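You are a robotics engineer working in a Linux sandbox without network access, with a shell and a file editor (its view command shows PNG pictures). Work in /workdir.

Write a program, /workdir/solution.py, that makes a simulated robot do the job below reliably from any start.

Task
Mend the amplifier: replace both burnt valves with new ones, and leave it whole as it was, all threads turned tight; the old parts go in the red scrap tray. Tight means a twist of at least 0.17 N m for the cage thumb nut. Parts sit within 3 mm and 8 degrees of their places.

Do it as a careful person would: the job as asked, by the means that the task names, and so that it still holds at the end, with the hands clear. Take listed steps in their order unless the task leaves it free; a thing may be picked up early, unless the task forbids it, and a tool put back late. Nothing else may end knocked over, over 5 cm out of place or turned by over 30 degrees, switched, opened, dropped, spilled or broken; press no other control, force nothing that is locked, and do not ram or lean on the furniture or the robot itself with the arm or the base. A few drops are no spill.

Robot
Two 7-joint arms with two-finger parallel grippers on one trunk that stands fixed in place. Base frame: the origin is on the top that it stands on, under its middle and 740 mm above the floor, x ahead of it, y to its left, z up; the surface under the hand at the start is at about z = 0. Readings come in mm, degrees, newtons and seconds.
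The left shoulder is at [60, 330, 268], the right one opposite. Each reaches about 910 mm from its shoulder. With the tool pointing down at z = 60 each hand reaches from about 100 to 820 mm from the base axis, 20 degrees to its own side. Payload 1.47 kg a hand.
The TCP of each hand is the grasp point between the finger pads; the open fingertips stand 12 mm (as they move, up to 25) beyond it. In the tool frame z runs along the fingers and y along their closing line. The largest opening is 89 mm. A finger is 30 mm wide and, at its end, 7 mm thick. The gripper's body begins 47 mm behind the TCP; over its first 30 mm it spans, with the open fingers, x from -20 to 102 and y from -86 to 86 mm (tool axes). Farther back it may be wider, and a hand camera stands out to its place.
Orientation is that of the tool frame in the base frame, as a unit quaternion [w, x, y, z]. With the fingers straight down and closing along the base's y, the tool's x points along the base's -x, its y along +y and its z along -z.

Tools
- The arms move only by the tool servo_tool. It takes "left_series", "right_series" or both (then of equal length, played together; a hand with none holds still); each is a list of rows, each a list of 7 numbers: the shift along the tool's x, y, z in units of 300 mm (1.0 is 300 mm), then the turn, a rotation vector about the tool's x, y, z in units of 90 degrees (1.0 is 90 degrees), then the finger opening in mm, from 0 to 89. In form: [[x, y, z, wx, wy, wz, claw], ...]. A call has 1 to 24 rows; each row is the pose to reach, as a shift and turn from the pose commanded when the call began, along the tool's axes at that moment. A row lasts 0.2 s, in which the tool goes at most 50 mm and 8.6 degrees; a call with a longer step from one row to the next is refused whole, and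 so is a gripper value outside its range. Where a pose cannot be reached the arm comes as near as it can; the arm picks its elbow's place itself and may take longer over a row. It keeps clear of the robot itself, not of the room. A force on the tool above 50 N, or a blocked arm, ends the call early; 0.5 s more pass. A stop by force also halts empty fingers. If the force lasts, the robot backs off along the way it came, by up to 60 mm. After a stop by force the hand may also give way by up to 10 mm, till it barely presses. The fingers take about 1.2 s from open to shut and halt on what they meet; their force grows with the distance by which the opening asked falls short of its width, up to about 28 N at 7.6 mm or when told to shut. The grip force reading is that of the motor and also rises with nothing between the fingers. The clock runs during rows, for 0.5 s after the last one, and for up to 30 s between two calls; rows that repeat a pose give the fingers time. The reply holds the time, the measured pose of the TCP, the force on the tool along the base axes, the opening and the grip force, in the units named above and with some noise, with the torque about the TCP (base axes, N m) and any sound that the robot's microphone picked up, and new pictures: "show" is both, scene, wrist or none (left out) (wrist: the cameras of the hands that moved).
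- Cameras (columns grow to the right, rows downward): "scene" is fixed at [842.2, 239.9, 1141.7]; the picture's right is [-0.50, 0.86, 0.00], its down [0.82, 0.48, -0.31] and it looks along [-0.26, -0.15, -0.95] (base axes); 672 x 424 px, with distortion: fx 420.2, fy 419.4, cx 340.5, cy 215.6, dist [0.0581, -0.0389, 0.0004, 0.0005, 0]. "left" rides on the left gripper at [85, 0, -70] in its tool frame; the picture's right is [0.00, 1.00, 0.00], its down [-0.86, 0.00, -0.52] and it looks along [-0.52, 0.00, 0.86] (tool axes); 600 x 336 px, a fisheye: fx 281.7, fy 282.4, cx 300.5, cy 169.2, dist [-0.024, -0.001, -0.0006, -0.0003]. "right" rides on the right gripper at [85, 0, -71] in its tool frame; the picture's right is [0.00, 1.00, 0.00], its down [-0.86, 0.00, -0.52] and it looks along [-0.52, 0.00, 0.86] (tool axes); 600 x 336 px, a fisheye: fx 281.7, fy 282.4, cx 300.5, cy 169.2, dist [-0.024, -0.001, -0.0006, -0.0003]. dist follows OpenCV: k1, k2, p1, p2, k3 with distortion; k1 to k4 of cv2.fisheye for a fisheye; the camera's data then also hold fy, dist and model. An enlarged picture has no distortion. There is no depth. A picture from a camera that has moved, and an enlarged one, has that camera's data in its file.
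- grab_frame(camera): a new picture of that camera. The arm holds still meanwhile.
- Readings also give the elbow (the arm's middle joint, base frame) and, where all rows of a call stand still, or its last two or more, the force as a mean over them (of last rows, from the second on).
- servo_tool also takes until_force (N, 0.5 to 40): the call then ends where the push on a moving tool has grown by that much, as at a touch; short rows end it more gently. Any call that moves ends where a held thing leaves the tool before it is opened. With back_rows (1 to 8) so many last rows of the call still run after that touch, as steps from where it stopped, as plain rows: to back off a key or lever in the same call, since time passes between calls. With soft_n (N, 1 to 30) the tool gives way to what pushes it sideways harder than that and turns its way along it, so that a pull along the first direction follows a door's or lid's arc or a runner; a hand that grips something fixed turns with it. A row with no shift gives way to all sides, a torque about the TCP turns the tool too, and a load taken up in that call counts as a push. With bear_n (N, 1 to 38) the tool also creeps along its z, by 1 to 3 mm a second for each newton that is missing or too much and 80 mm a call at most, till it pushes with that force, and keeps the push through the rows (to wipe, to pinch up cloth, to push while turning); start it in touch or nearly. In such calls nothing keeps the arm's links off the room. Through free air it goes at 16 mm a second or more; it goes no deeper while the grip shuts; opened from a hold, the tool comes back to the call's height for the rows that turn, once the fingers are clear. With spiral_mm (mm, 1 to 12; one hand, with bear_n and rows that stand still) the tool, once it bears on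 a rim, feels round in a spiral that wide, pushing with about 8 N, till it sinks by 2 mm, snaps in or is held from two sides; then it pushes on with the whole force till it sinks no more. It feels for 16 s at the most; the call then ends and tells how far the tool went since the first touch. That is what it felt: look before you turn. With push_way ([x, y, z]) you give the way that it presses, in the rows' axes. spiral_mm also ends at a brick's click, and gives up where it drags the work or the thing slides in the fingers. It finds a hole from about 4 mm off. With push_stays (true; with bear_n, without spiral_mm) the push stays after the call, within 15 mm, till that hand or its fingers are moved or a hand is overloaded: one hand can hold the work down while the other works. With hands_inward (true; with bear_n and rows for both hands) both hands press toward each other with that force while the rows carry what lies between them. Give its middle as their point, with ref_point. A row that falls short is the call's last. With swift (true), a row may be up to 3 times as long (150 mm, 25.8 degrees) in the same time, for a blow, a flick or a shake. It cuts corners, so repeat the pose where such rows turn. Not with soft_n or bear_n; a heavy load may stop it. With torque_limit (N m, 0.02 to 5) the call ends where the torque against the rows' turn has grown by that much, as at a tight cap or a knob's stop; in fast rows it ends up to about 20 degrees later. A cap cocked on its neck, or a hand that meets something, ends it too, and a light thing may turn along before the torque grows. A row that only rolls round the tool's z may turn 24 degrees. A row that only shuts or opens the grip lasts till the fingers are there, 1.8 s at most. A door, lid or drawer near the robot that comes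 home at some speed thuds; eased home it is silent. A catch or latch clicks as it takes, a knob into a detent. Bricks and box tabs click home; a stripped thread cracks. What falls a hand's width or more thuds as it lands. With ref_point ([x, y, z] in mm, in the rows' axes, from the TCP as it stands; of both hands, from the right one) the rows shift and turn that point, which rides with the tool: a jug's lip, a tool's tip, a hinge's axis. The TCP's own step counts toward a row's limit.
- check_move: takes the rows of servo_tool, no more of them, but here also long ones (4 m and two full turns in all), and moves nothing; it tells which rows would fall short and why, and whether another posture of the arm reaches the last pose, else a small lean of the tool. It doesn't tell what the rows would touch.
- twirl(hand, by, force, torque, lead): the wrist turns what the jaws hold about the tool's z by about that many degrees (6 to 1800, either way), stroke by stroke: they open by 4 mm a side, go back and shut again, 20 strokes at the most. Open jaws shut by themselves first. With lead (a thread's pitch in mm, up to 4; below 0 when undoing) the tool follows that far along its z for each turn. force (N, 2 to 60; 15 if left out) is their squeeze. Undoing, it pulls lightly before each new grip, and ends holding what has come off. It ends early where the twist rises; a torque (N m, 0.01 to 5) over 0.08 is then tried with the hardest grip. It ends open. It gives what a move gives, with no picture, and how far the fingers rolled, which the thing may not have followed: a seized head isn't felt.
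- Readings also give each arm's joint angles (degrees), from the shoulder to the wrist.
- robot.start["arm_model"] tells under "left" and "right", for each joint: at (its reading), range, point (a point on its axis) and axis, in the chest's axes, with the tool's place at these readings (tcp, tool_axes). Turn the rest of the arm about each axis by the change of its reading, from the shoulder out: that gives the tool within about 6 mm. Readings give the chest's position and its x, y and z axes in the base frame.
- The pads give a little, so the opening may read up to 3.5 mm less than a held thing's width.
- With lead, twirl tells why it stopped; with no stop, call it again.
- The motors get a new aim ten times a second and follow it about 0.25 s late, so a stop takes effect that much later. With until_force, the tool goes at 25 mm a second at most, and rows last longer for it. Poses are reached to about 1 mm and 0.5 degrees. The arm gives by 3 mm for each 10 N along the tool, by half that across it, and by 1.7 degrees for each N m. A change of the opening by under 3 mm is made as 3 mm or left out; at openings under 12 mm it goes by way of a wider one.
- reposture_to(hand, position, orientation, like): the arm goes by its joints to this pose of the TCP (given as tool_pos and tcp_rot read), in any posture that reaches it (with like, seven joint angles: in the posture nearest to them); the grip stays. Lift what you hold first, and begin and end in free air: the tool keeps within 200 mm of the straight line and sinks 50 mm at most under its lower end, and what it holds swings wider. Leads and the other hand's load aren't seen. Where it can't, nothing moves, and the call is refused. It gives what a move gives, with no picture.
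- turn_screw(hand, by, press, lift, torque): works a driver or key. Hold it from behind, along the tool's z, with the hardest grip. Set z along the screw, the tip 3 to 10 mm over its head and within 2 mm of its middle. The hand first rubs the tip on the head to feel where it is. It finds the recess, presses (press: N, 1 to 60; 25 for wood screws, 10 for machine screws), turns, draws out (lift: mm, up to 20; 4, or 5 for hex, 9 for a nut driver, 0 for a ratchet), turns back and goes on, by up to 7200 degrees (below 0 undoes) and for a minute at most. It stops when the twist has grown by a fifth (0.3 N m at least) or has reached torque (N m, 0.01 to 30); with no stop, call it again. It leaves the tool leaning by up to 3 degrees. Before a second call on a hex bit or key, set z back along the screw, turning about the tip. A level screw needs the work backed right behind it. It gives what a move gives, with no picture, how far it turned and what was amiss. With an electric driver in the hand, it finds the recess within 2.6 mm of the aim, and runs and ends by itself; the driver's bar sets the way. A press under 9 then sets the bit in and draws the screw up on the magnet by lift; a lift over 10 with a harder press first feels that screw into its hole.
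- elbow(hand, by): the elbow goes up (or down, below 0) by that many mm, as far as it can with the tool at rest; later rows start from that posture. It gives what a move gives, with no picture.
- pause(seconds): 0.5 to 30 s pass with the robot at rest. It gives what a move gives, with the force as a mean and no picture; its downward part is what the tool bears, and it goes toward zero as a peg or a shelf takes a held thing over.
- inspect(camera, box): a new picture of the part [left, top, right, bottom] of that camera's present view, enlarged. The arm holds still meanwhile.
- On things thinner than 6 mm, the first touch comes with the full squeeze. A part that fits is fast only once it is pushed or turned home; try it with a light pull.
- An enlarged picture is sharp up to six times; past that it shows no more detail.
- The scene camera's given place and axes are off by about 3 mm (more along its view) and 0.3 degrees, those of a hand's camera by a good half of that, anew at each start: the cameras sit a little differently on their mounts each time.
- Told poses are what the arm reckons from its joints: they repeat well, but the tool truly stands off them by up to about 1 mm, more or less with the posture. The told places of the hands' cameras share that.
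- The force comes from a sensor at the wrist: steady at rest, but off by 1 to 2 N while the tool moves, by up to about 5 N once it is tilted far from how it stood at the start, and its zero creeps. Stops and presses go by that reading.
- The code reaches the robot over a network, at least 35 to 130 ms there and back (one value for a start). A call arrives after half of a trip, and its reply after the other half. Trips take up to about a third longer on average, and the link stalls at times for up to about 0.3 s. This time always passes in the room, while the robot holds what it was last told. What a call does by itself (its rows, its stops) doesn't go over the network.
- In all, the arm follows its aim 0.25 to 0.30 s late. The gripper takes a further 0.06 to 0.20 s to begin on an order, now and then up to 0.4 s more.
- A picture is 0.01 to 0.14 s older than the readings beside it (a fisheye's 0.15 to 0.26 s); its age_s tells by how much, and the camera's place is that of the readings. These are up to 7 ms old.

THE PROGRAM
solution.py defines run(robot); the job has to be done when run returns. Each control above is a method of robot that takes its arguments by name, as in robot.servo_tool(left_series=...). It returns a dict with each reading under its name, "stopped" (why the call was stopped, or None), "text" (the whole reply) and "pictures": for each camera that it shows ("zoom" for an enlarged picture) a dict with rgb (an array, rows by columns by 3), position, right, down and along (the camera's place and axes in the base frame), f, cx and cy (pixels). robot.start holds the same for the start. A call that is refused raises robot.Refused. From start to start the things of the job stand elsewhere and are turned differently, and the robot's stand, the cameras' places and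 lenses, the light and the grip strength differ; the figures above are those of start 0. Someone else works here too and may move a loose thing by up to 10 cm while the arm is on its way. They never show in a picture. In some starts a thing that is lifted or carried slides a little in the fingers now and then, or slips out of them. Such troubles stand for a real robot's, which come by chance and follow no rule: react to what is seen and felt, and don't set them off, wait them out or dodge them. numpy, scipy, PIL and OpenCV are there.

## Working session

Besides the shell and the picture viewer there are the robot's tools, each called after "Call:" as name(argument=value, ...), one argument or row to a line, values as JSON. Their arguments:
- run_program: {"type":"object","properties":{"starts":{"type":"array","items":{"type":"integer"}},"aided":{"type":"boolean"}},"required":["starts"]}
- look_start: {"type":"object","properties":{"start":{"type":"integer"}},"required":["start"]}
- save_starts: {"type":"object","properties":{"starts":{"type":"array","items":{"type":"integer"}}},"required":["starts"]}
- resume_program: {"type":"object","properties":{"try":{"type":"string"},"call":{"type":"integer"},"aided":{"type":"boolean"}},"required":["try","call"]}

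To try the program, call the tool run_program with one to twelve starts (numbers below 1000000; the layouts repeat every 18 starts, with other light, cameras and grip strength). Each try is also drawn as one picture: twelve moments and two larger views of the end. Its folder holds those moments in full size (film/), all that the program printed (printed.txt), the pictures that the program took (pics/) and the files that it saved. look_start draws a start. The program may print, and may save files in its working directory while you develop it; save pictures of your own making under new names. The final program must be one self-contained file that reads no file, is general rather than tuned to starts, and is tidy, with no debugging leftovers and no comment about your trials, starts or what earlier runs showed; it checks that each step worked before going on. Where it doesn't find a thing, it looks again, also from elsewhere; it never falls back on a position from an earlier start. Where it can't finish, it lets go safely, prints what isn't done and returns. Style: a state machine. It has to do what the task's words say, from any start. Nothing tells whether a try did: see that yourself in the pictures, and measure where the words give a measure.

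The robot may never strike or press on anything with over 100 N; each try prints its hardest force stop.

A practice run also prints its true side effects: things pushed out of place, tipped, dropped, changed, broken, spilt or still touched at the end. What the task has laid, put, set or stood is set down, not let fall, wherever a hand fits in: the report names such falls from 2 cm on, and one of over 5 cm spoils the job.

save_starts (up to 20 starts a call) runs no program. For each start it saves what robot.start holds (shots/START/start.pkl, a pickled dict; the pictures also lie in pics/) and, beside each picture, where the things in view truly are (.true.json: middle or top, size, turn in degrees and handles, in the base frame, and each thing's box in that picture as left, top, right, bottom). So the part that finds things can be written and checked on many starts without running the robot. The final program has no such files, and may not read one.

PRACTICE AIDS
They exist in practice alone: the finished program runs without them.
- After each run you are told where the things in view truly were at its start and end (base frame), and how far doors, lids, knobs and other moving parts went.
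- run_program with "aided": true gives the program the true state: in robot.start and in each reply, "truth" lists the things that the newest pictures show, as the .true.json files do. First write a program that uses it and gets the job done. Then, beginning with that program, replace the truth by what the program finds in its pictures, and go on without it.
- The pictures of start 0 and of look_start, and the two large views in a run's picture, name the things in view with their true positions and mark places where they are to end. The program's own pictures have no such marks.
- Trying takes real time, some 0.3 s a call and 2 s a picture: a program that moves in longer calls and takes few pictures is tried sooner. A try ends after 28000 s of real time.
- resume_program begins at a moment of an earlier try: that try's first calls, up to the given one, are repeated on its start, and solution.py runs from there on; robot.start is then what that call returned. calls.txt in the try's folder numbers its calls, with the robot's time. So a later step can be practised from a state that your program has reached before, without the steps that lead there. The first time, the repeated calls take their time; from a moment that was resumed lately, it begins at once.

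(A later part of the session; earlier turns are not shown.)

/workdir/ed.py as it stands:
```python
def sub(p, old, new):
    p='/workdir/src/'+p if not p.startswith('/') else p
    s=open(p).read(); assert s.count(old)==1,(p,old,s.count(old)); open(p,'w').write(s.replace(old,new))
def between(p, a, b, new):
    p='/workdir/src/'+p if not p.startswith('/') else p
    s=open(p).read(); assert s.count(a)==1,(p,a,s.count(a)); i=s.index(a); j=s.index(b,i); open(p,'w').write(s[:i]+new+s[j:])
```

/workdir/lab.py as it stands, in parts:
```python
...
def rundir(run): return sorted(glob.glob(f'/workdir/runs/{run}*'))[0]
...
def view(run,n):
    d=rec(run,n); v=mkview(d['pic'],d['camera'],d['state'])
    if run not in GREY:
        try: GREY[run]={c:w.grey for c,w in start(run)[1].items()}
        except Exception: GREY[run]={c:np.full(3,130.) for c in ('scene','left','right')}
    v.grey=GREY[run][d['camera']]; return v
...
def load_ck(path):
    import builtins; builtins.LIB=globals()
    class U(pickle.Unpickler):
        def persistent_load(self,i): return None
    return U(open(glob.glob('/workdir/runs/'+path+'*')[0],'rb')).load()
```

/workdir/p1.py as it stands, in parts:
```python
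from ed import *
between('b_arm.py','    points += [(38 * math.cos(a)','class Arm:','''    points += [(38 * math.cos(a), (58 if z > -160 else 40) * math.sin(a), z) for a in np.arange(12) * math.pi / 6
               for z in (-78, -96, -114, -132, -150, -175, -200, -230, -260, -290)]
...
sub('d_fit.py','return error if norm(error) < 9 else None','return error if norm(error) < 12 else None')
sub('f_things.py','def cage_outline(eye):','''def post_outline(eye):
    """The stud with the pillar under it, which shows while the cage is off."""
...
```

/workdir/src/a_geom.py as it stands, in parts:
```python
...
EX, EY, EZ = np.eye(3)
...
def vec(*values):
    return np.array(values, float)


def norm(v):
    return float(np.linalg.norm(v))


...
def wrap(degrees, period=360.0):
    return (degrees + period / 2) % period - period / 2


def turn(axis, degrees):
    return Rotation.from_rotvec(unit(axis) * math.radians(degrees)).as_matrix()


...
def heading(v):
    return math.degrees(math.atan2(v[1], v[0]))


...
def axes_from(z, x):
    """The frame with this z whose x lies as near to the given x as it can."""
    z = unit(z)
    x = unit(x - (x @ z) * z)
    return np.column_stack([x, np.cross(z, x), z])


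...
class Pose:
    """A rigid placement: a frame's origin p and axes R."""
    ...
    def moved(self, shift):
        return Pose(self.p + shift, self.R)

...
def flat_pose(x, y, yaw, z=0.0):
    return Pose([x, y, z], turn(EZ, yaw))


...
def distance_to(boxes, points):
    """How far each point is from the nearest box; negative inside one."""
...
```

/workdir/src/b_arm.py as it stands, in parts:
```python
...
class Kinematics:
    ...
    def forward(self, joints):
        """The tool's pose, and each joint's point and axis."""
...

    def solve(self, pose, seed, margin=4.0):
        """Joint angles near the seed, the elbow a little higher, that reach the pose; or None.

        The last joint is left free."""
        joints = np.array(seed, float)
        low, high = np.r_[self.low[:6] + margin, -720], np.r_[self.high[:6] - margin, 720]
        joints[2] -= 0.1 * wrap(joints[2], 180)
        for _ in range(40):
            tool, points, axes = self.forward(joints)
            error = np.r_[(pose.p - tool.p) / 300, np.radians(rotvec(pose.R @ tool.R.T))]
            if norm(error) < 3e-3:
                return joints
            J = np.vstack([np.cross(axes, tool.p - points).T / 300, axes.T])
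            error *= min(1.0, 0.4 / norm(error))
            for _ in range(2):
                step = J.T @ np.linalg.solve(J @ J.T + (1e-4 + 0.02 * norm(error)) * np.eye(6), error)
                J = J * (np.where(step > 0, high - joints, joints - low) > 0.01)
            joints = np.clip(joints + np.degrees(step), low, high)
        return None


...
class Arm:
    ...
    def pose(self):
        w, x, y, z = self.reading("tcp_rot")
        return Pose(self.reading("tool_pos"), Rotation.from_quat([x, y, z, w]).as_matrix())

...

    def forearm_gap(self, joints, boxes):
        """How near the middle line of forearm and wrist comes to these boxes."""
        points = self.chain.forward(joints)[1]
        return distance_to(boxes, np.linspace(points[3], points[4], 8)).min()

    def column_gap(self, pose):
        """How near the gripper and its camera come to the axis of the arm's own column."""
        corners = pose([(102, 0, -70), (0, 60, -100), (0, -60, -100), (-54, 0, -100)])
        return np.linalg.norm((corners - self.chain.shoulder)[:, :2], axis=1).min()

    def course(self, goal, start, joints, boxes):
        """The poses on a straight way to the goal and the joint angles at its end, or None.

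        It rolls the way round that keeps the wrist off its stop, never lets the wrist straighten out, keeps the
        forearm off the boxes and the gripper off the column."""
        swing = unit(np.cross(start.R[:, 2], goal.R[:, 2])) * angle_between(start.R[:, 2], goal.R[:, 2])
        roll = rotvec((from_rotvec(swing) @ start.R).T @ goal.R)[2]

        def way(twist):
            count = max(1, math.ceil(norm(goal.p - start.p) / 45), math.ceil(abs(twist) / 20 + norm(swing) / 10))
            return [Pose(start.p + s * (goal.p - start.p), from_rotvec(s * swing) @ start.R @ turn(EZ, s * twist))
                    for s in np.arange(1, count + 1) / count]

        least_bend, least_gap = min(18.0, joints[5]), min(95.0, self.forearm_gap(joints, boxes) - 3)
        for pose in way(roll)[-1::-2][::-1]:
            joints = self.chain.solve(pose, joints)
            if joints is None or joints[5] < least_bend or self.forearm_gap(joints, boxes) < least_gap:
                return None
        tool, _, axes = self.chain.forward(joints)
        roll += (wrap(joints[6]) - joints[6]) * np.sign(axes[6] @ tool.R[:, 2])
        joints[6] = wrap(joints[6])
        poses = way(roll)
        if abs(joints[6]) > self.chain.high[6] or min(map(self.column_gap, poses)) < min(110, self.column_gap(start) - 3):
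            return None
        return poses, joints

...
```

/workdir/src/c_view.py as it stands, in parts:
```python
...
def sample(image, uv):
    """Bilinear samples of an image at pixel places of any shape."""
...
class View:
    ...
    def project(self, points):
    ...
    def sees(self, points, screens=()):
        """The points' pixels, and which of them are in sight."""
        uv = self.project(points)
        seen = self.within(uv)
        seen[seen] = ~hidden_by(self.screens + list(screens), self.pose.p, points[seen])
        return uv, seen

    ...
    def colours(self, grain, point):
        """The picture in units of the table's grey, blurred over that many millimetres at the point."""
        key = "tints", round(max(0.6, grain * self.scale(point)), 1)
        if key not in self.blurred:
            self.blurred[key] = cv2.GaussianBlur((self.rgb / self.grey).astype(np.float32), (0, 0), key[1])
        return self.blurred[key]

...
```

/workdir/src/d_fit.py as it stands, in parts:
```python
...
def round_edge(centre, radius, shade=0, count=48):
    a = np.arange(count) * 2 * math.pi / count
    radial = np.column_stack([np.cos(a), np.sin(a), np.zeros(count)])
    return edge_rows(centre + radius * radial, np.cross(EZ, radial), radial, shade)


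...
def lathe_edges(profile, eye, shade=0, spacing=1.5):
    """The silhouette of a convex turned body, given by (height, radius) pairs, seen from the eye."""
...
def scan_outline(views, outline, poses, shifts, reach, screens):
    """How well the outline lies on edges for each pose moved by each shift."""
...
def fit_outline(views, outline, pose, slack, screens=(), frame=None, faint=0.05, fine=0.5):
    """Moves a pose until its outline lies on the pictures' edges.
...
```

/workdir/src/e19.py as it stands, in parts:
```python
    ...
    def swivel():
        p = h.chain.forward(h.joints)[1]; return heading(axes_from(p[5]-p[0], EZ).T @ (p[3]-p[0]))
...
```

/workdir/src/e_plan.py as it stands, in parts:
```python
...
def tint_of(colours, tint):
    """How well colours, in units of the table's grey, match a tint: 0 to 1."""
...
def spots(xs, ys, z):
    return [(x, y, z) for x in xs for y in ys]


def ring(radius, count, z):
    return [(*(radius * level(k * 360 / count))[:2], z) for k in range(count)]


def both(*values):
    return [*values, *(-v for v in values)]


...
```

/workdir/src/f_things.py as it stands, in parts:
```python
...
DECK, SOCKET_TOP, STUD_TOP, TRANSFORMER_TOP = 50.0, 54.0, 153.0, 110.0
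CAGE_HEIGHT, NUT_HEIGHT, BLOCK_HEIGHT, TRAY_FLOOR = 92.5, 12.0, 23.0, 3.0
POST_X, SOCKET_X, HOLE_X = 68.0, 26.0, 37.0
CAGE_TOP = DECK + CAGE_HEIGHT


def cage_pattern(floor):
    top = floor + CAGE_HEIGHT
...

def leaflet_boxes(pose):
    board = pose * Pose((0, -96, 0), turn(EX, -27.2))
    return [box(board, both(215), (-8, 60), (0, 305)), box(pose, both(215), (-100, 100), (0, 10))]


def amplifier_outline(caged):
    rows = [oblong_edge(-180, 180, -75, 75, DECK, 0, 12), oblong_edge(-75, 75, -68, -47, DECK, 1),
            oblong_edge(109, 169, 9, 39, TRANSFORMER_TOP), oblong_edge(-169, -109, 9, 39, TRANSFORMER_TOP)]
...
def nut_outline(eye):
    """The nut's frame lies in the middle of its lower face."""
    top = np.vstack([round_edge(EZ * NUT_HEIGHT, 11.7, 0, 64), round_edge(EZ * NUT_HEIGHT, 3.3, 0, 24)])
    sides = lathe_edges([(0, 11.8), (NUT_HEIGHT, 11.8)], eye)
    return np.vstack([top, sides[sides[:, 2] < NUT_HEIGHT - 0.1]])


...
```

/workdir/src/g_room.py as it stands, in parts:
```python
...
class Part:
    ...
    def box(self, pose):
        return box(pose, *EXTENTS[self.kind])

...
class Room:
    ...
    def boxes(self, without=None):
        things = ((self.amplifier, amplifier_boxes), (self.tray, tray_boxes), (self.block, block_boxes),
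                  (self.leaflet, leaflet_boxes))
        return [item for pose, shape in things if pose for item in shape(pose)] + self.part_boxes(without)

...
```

```bash
cd /workdir; cat > /tmp/e.py <<'EOF'
from ed import *
# ---- arm
between('b_arm.py', '    def solve(self, pose, seed, margin=4.0):', '        for _ in range(40):', '''    def swivel(self, joints):
        """How far the elbow has swung from the top, about the line from shoulder to wrist."""
        points = self.forward(joints)[1]
        return abs(heading(axes_from(points[4] - points[0], EZ).T @ (points[3] - points[0])))

    def solve(self, pose, seed, margin=4.0, upright=False):
        """Joint angles near the seed, the elbow a little higher or right on top, that reach the pose; or None.

        The last joint is left free."""
        joints = np.array(seed, float)
        low, high = np.r_[self.low[:6] + margin, -720], np.r_[self.high[:6] - margin, 720]
        joints[2] -= 0.1 * wrap(joints[2], 180)
        if upright:
            joints[2] = low[2] = high[2] = 0.0
''')
between('b_arm.py', '    def forearm_gap(self, joints, boxes):', '    def column_gap', '''    def arm_room(self, joints, obstacles):
        """How much room the forearm has to spare from the first of two lists of boxes, and the upper arm from the other."""
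        points = self.chain.forward(joints)[1]
        return vec(distance_to(obstacles[0], np.linspace(points[3], points[4], 8)).min() - 95,
                   distance_to(obstacles[1], np.linspace(points[0], points[2], 13)[4:]).min() - 85)

''')
sub('b_arm.py', 'def course(self, goal, start, joints, boxes):', 'def course(self, goal, start, joints, obstacles=((), ())):')
sub('b_arm.py', 'forearm off the boxes and', 'arm off the obstacles and')
sub('b_arm.py', 'least_bend, least_gap = min(18.0, joints[5]), min(95.0, self.forearm_gap(joints, boxes) - 3)',
    'least_bend, least_room = min(18.0, joints[5]), np.minimum(0, self.arm_room(joints, obstacles) - 3)')
sub('b_arm.py', 'self.forearm_gap(joints, boxes) < least_gap:', 'np.any(self.arm_room(joints, obstacles) < least_room):')
# ---- things
sub('f_things.py', '''def leaflet_boxes(pose):
    board = pose * Pose((0, -96, 0), turn(EX, -27.2))
    return [box(board, both(215), (-8, 60), (0, 305)), box(pose, both(215), (-100, 100), (0, 10))]
''', '''def leaflet_boxes(pose):
    return [box(pose * LEAFLET_BOARD, both(215), (-8, 60), (0, 305)), box(pose, both(215), (-100, 100), (0, 10))]


def leaflet_ridge(pose):
    return box(pose * LEAFLET_BOARD, both(210), [0], [297])
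''')
sub('f_things.py', 'CAGE_TOP = DECK + CAGE_HEIGHT\n', '''CAGE_TOP = DECK + CAGE_HEIGHT
LEAFLET_BOARD = Pose((0, -96, 0), turn(EX, -27.2))
NUT_ON_RIM, NUT_TOPPLING = Pose((-NUT_HEIGHT / 2, 0, 11.8), axes_from(EX, EZ)), Pose(EZ * 18, turn(EY, -48))
''')
sub('f_things.py', '''    top = np.vstack([round_edge(EZ * NUT_HEIGHT, 11.7, 0, 64), round_edge(EZ * NUT_HEIGHT, 3.3, 0, 24)])
    sides = lathe_edges([(0, 11.8), (NUT_HEIGHT, 11.8)], eye)
    return np.vstack([top, sides[sides[:, 2] < NUT_HEIGHT - 0.1]])
''', '''    face, sides = NUT_HEIGHT * (eye[2] > 0), lathe_edges([(0, 11.8), (NUT_HEIGHT, 11.8)], eye)
    if abs(eye[2] - NUT_HEIGHT / 2) < 0.15 * norm(eye):
        return sides
    return np.vstack([round_edge(EZ * face, 11.7, 0, 64), round_edge(EZ * face, 3.3, 0, 24),
                      sides[np.abs(sides[:, 2] - face) > 0.1]])


def on_edge(pose):
    """Whether a part's axis is nearer to level than to upright."""
    return abs(pose.R[2, 2]) < 0.7


def fit_loose_nut(views, near, screens):
    """The pose of a nut that lies, or stands on its rim, about at that place of a floor; or None."""
    poses = [near * flat_pose(0, 0, yaw) * NUT_ON_RIM for yaw in range(0, 180, 8)]
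    shifts = np.array(spots(*[np.arange(-12, 13, 1.5)] * 2, 0))
    merits = scan_outline(views, nut_outline, poses, shifts, 1.0, screens)
    k, j = np.unravel_index(merits.argmax(), merits.shape)
    lying = fit_outline(views, nut_outline, near, [8, 8, 0, 0, 0, 0], screens)
    standing = fit_outline(views, nut_outline, poses[k].moved(shifts[j]), [1, 2, 2, 5, 5, 0], screens)
    fit = standing if standing.support > lying.support + 0.1 else lying
    uv, seen = views[0].sees(fit.pose(ring(8, 12, NUT_HEIGHT / 2)))
    brass = np.mean([tint_of(sample(view.colours(0.8, near.p), view.project(fit.pose(ring(8, 12, 6)))), "yellow").mean() for view in views])
    if DEBUG: print('   ', round(lying.support, 2), round(lying.seen, 2), round(standing.support, 2), round(standing.seen, 2), round(brass, 2), standing.pose(EZ * 6).round(1), standing.pose.R[:, 2].round(2))
    return fit.pose if fit.support > 0.55 and fit.seen > 0.4 else None
''')
EOF
python3 /tmp/e.py; cat > t43.py <<'EOF'
from lab import *
import lab, re
lab.DEBUG=True
for run in ['029_start118','029_start114','025_start98']:
    lines=open(rundir(run)+'/trace.txt').read().split('\n'); ns=[]; ck=None; cnt=0
    for l in lines:
        m=re.match(r'== (\w+) \(call (\d+)',l)
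        if m: ck=f'{run}/ck_{int(m[2]):03d}_{m[1]}'
        m=re.match(r'#(\d+) .* inspe',l)
        if m: ns.append(int(m[1]))
        m=re.match(r' +fit see_loose nut_outline sup ([\d.]+) .* moved (\[.*?\]) .*-> (\[.*?\])',l)
        if m:
            near=np.array(eval(m[3]))-eval(m[2]); job,_=load_ck(ck); V=[view(run,n) for n in ns[-2:]]
            for v,n in zip(V,ns[-2:]): pass
            print(run,ns[-2:],near.round(),m[1],end=''); fit_loose_nut(V,flat_pose(near[0],near[1],0,round(near[2],1)),job.room.boxes(job.part))
EOF
python3 t43.py | cut -c1-150
```

```text
029_start118 [405, 407] [413. 106.   0.] 0.38    0.51 0.64 0.78 0.87 0.77 [412.2 107.8  13. ] [ 0.7   0.72 -0.01]
029_start118 [409, 411] [560. 115.  50.] 0.42    0.32 1.0 0.48 1.0 0.56 [566.8 100.9  61. ] [-0.91  0.4   0.08]
029_start118 [413, 415] [500. -14.  50.] 0.21    0.26 1.0 0.28 1.0 0.0 [ 5.098e+02 -2.000e-01  6.330e+01] [-0.92  0.38  0.06]
029_start118 [421, 423] [412. 110.   0.] 0.37    0.42 0.67 0.81 0.88 0.77 [411.7 107.9  12.9] [ 0.7   0.71 -0.02]
029_start118 [425, 427] [511. 146. 142.] 0.16    0.18 0.97 0.33 0.94 0.0 [516.2 156.6 151.4] [ 0.37  0.92 -0.16]
029_start118 [429, 431] [520.  -7.  50.] 0.31    0.28 1.0 0.45 1.0 0.0 [532.7  -2.6  62.9] [-0.93  0.36  0.08]
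029_start118 [437, 439] [554.  92.  50.] 0.51    0.52 1.0 0.51 1.0 0.43 [560.8  81.6  63.1] [-0.94  0.34 -0.03]
029_start118 [441, 443] [476. 263.   0.] 0.06    0.03 0.46 0.17 0.37 0.0 [486.6 250.2  11.7] [-0.95  0.3  -0.03]
029_start118 [445, 447] [452. 218.   0.] 0.05    0.16 0.75 0.15 0.85 0.0 [453.1 206.5  12.1] [-0.93  0.33  0.14]
029_start118 [453, 455] [319. 283.  23.] 0.22    0.23 0.69 0.24 0.85 0.0 [319.  285.7  33.9] [ 0.98  0.14 -0.1 ]
029_start118 [457, 459] [319. 253.  23.] 0.30    0.33 0.67 0.31 0.9 0.0 [320.7 265.9  33.7] [ 0.98  0.05 -0.17]
029_start118 [461, 463] [307. 514.   0.] 0.13    0.13 1.0 0.34 1.0 0.04 [307.8 503.9  12.1] [-0.99  0.1  -0.08]
029_start118 [476, 478] [520.   3.  50.] 0.30    0.3 1.0 0.43 1.0 0.31 [523.6   5.2  62. ] [-0.93  0.36 -0.02]
029_start118 [480, 482] [502.  60. 142.] 0.24    0.25 1.0 0.41 1.0 0.0 [515.3  50.1 154.7] [-0.98  0.21 -0.02]
029_start118 [491, 493] [ 608. -207.   23.] 0.26    0.25 1.0 0.28 1.0 0.6 [ 604.1 -201.8   35.2] [ 1.    0.06 -0.03]
029_start118 [495, 497] [ 599. -276.   23.] 0.24    0.25 1.0 0.25 1.0 0.53 [ 595.4 -273.1   35.2] [-0.27  0.96  0.12]
029_start118 [499, 501] [539.  21.  50.] 0.46    0.45 1.0 0.49 1.0 0.39 [544.   32.4  60.4] [-0.93  0.37 -0.08]
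029_start118 [513, 515] [ 599. -278.   23.] 0.21    0.24 1.0 0.31 1.0 0.57 [ 594.4 -274.    34.2] [ 0.99  0.15 -0.09]
029_start118 [517, 519] [ 608. -209.   23.] 0.25    0.24 1.0 0.31 1.0 0.53 [ 599.6 -203.8   34.3] [-0.78  0.62  0.07]
029_start118 [537, 539] [413. 106.   0.] 0.40    0.49 0.54 0.82 0.79 0.78 [412.8 108.2  11.9] [0.69 0.72 0.01]
029_start118 [541, 543] [560. 112.  50.] 0.28    0.31 1.0 0.46 1.0 0.73 [561.1 103.4  62.1] [-0.88  0.47 -0.09]
029_start118 [545, 547] [497. -14.  50.] 0.15    0.11 1.0 0.4 0.68 0.0 [488.    0.   61.2] [-0.73  0.68  0.1 ]
029_start118 [553, 555] [412. 110.   0.] 0.35    0.55 0.49 0.84 0.79 0.79 [412.9 107.9  11.2] [0.69 0.72 0.01]
029_start118 [557, 559] [520.  -7.  50.] 0.35    0.34 1.0 0.37 1.0 0.21 [522.3   2.7  62.7] [-0.93  0.36 -0.11]
029_start118 [565, 567] [554.  92.  50.] 0.43    0.42 1.0 0.49 1.0 0.62 [561.9  83.4  62.2] [-0.93  0.36 -0.07]
029_start118 [569, 571] [476. 263.   0.] 0.12    0.09 0.49 0.15 0.59 0.0 [486.7 259.9  11.7] [-0.97  0.23  0.06]
029_start118 [573, 575] [446. 203.   0.] 0.15    0.11 0.79 0.04 0.85 0.0 [452.9 204.2  12. ] [-0.96  0.28  0.08]
029_start118 [581, 583] [355. 505.   0.] 0.38    0.33 1.0 0.58 1.0 0.0 [359.1 511.4  12.8] [ 1.    0.01 -0.07]
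029_start118 [589, 591] [554. 436.   3.] 0.23    0.18 0.57 0.84 0.29 0.05 [563.9 427.   14.3] [-0.82  0.58 -0.01]
029_start118 [600, 602] [520.   6.  50.] 0.32    0.36 1.0 0.47 1.0 0.84 [529.9  16.4  61.8] [-0.98  0.18 -0.04]
029_start118 [604, 606] [508.  60. 142.] 0.27    0.32 1.0 0.48 1.0 0.49 [523.   53.8 153.9] [-0.96  0.27  0.09]
029_start118 [615, 617] [ 605. -198.   23.] 0.26    0.26 1.0 0.27 1.0 0.59 [ 600.6 -207.6   34.9] [0.98 0.21 0.05]
029_start118 [619, 621] [ 599. -276.   23.] 0.21    0.22 1.0 0.29 1.0 0.53 [ 592.2 -276.5   34.7] [-0.89  0.45  0.1 ]
029_start118 [623, 625] [539.  24.  50.] 0.43    0.43 1.0 0.52 1.0 0.46 [544.2  38.5  60.8] [-0.84  0.54  0.  ]
029_start118 [638, 640] [ 599. -278.   23.] 0.26    0.25 1.0 0.27 1.0 0.54 [ 592.9 -278.1   34.3] [-0.93  0.33  0.16]
029_start118 [642, 644] [ 608. -209.   23.] 0.24    0.26 1.0 0.29 1.0 0.51 [ 596.7 -206.4   33.3] [-0.72  0.7   0.03]
029_start114 [87, 89] [636. 475.   0.] 0.04    0.04 1.0 0.16 1.0 0.0 [623.5 480.1  11.3] [-0.73  0.68 -0.08]
029_start114 [91, 93] [642. 223.   0.] 0.42    0.39 0.73 0.47 0.46 0.02 [627.6 212.6  12. ] [ 0.99  0.13 -0.04]
029_start114 [95, 97] [651. 163.   0.] 0.17    0.25 0.73 0.58 0.5 0.18 [636.6 155.8  12.6] [ 0.99  0.13 -0.1 ]
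029_start114 [99, 101] [543. 142. 142.] 0.23    0.19 1.0 0.36 1.0 0.0 [554.5 150.6 155.1] [-0.1   0.99  0.1 ]
029_start114 [103, 105] [618. 112.  50.] 0.35    0.35 1.0 0.53 1.0 0.93 [630.6 103.6  61.6] [ 0.91  0.42 -0.05]
029_start114 [107, 109] [561.  85. 142.] 0.04    0.05 1.0 0.33 1.0 0.0 [547.6  71.7 153.2] [ 0.98  0.14 -0.11]
029_start114 [115, 117] [355. 466.   0.] 0.33    0.35 1.0 0.45 1.0 0.03 [348.8 458.6  11.4] [-1.    0.07 -0.01]
029_start114 [119, 121] [307. 463.   0.] 0.29    0.37 1.0 0.46 1.0 0.0 [314.2 459.2  11.2] [ 1.    0.02 -0.07]
029_start114 [123, 125] [343. 502.   0.] 0.14    0.16 1.0 0.34 1.0 0.0 [354.8 496.4  12.3] [-1.    0.03  0.01]
029_start114 [135, 137] [443. 580.   0.] 0.10    0.1 1.0 0.36 1.0 0.5 [445.3 592.9  11.7] [-0.83  0.56  0.04]
029_start114 [143, 145] [626. 107.  50.] 0.42    0.45 1.0 0.58 1.0 0.53 [635.3  95.5  60.4] [ 0.9   0.44 -0.03]
029_start114 [147, 149] [632.  59.  50.] 0.54    0.49 1.0 0.74 1.0 0.38 [643.5  62.2  62.5] [0.99 0.13 0.02]
029_start114 [151, 153] [644.  26.  50.] 0.41    0.44 1.0 0.72 1.0 0.0 [647.9  34.1  61.6] [ 0.99  0.14 -0.03]
029_start114 [165, 167] [ 617. -228.   23.] 0.19    0.23 1.0 0.29 1.0 0.16 [ 625.8 -220.1   35.9] [-0.98  0.16  0.11]
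029_start114 [187, 189] [636. 475.   0.] 0.10    0.09 0.98 0.15 1.0 0.0 [639.9 462.6  11.5] [-0.1   0.99  0.11]
029_start114 [191, 193] [654. 172.   0.] 0.12    0.16 0.72 0.18 0.87 0.01 [650.5 175.1  12.5] [0.99 0.1  0.08]
029_start114 [195, 197] [642. 223.   0.] 0.31    0.35 0.72 0.56 0.28 0.24 [628.2 211.5  12.5] [-1.   -0.01  0.08]
029_start114 [199, 201] [339. 463.   0.] 0.40    0.26 1.0 0.62 1.0 0.03 [347.9 460.4  13. ] [ 0.99  0.02 -0.13]
029_start114 [203, 205] [618. 112.  50.] 0.39    0.4 0.75 0.55 1.0 0.54 [628.6 101.4  62. ] [-0.96  0.27 -0.07]
029_start114 [207, 209] [558. 139. 142.] 0.20    0.22 0.95 0.33 1.0 0.0 [546.6 150.6 153.5] [-0.14  0.99  0.04]
029_start114 [215, 217] [352. 475.   0.] 0.41    0.36 1.0 0.46 1.0 0.0 [349.4 459.6  13.1] [-1.    0.02 -0.  ]
029_start114 [219, 221] [316. 463.   0.] 0.35    0.29 1.0 0.6 1.0 0.0 [315.1 453.4  13.7] [-1.    0.    0.08]
029_start114 [223, 225] [355. 505.   0.] 0.33    0.38 1.0 0.49 1.0 0.0 [360.2 500.1  11.7] [ 1.    0.01 -0.02]
029_start114 [235, 237] [443. 580.   0.] 0.76    0.54 1.0 0.43 1.0 0.77 [443.6 590.1  11.9] [-0.58  0.81  0.11]
025_start98 [57, 59] [609. 110.   0.] 0.88    0.57 1.0 0.42 1.0 0.92 [610.1 112.5  11.3] [ 0.33  0.94 -0.03]
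```

```bash
cd /workdir; ls; ls src old; cat mk.sh; wc src/*.py
```

```text
__pycache__
dbg.py
ed.py
lab.py
m1.py
m2.py
m3.py
m4.py
m5.py
m6.py
m7.py
m8.py
m_a.txt
m_b.txt
mk.sh
mock.py
mocks.sh
mont.py
old
p1.py
p2.py
p3.py
p4.py
pics
pk.py
runs
shots
solution.py
src
start0
sumtruth.py
t1.py
t10.py
t11.py
t12.py
t13.py
t14.py
t15.py
t16.py
t17.py
t18.py
t19.py
t2.py
t20.py
t21.py
t22.py
t23.py
t24.py
t25.py
t26.py
t27.py
t28.py
t29.py
t3.py
t30.py
t31.py
t32.py
t33.py
t34.py
t35.py
t36.py
t37.py
t38.py
t39.py
t4.py
t40.py
t41.py
t42.py
t43.py
t5.py
t6.py
t7.py
t8.py
t9.py
ts.sh
tt.sh
v
old:
src_ctx3
src_ctx5
src_ctx6
src_ctx8

src:
a_geom.py
b_arm.py
base0.py
c_view.py
d_fit.py
dev.py
e1.py
e10.py
e11.py
e12.py
e13.py
e14.py
e15.py
e16.py
e17.py
e18.py
e19.py
e2.py
e3.py
e4.py
e5.py
e6.py
e7.py
e8.py
e9.py
e_plan.py
f_things.py
g_room.py
h_hand.py
i_job.py
#!/bin/bash
# mk.sh name... : solution.py = library + named parts
cd /workdir/src; cat [a-z]_*.py $(for n in "$@"; do echo $n.py; done) > ../solution.py; python3 -m py_compile ../solution.py
   148    542   4273 src/a_geom.py
   242   1463  11531 src/b_arm.py
    70    185   3345 src/base0.py
   136    777   6669 src/c_view.py
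   200   1478  11001 src/d_fit.py
    91    605   5162 src/dev.py
    19     79   1144 src/e1.py
     1      3     17 src/e10.py
     3      3     25 src/e11.py
     3      6     54 src/e12.py
    29    158   1487 src/e13.py
     4      9     79 src/e14.py
    23     99   1039 src/e15.py
    27    103   1104 src/e16.py
    17    108    841 src/e17.py
    10     48    370 src/e18.py
    33    198   1913 src/e19.py
    22     54   1026 src/e2.py
    31    143   1270 src/e3.py
    25    128    992 src/e4.py
    57    333   2822 src/e5.py
    39    217   2131 src/e6.py
    25    153   1358 src/e7.py
    17    120    919 src/e8.py
    32    127   1042 src/e9.py
    79    559   4101 src/e_plan.py
   251   1655  12614 src/f_things.py
   167   1233   9737 src/g_room.py
   490   2973  24972 src/h_hand.py
   713   3687  34386 src/i_job.py
  3004  17246 147424 total
```

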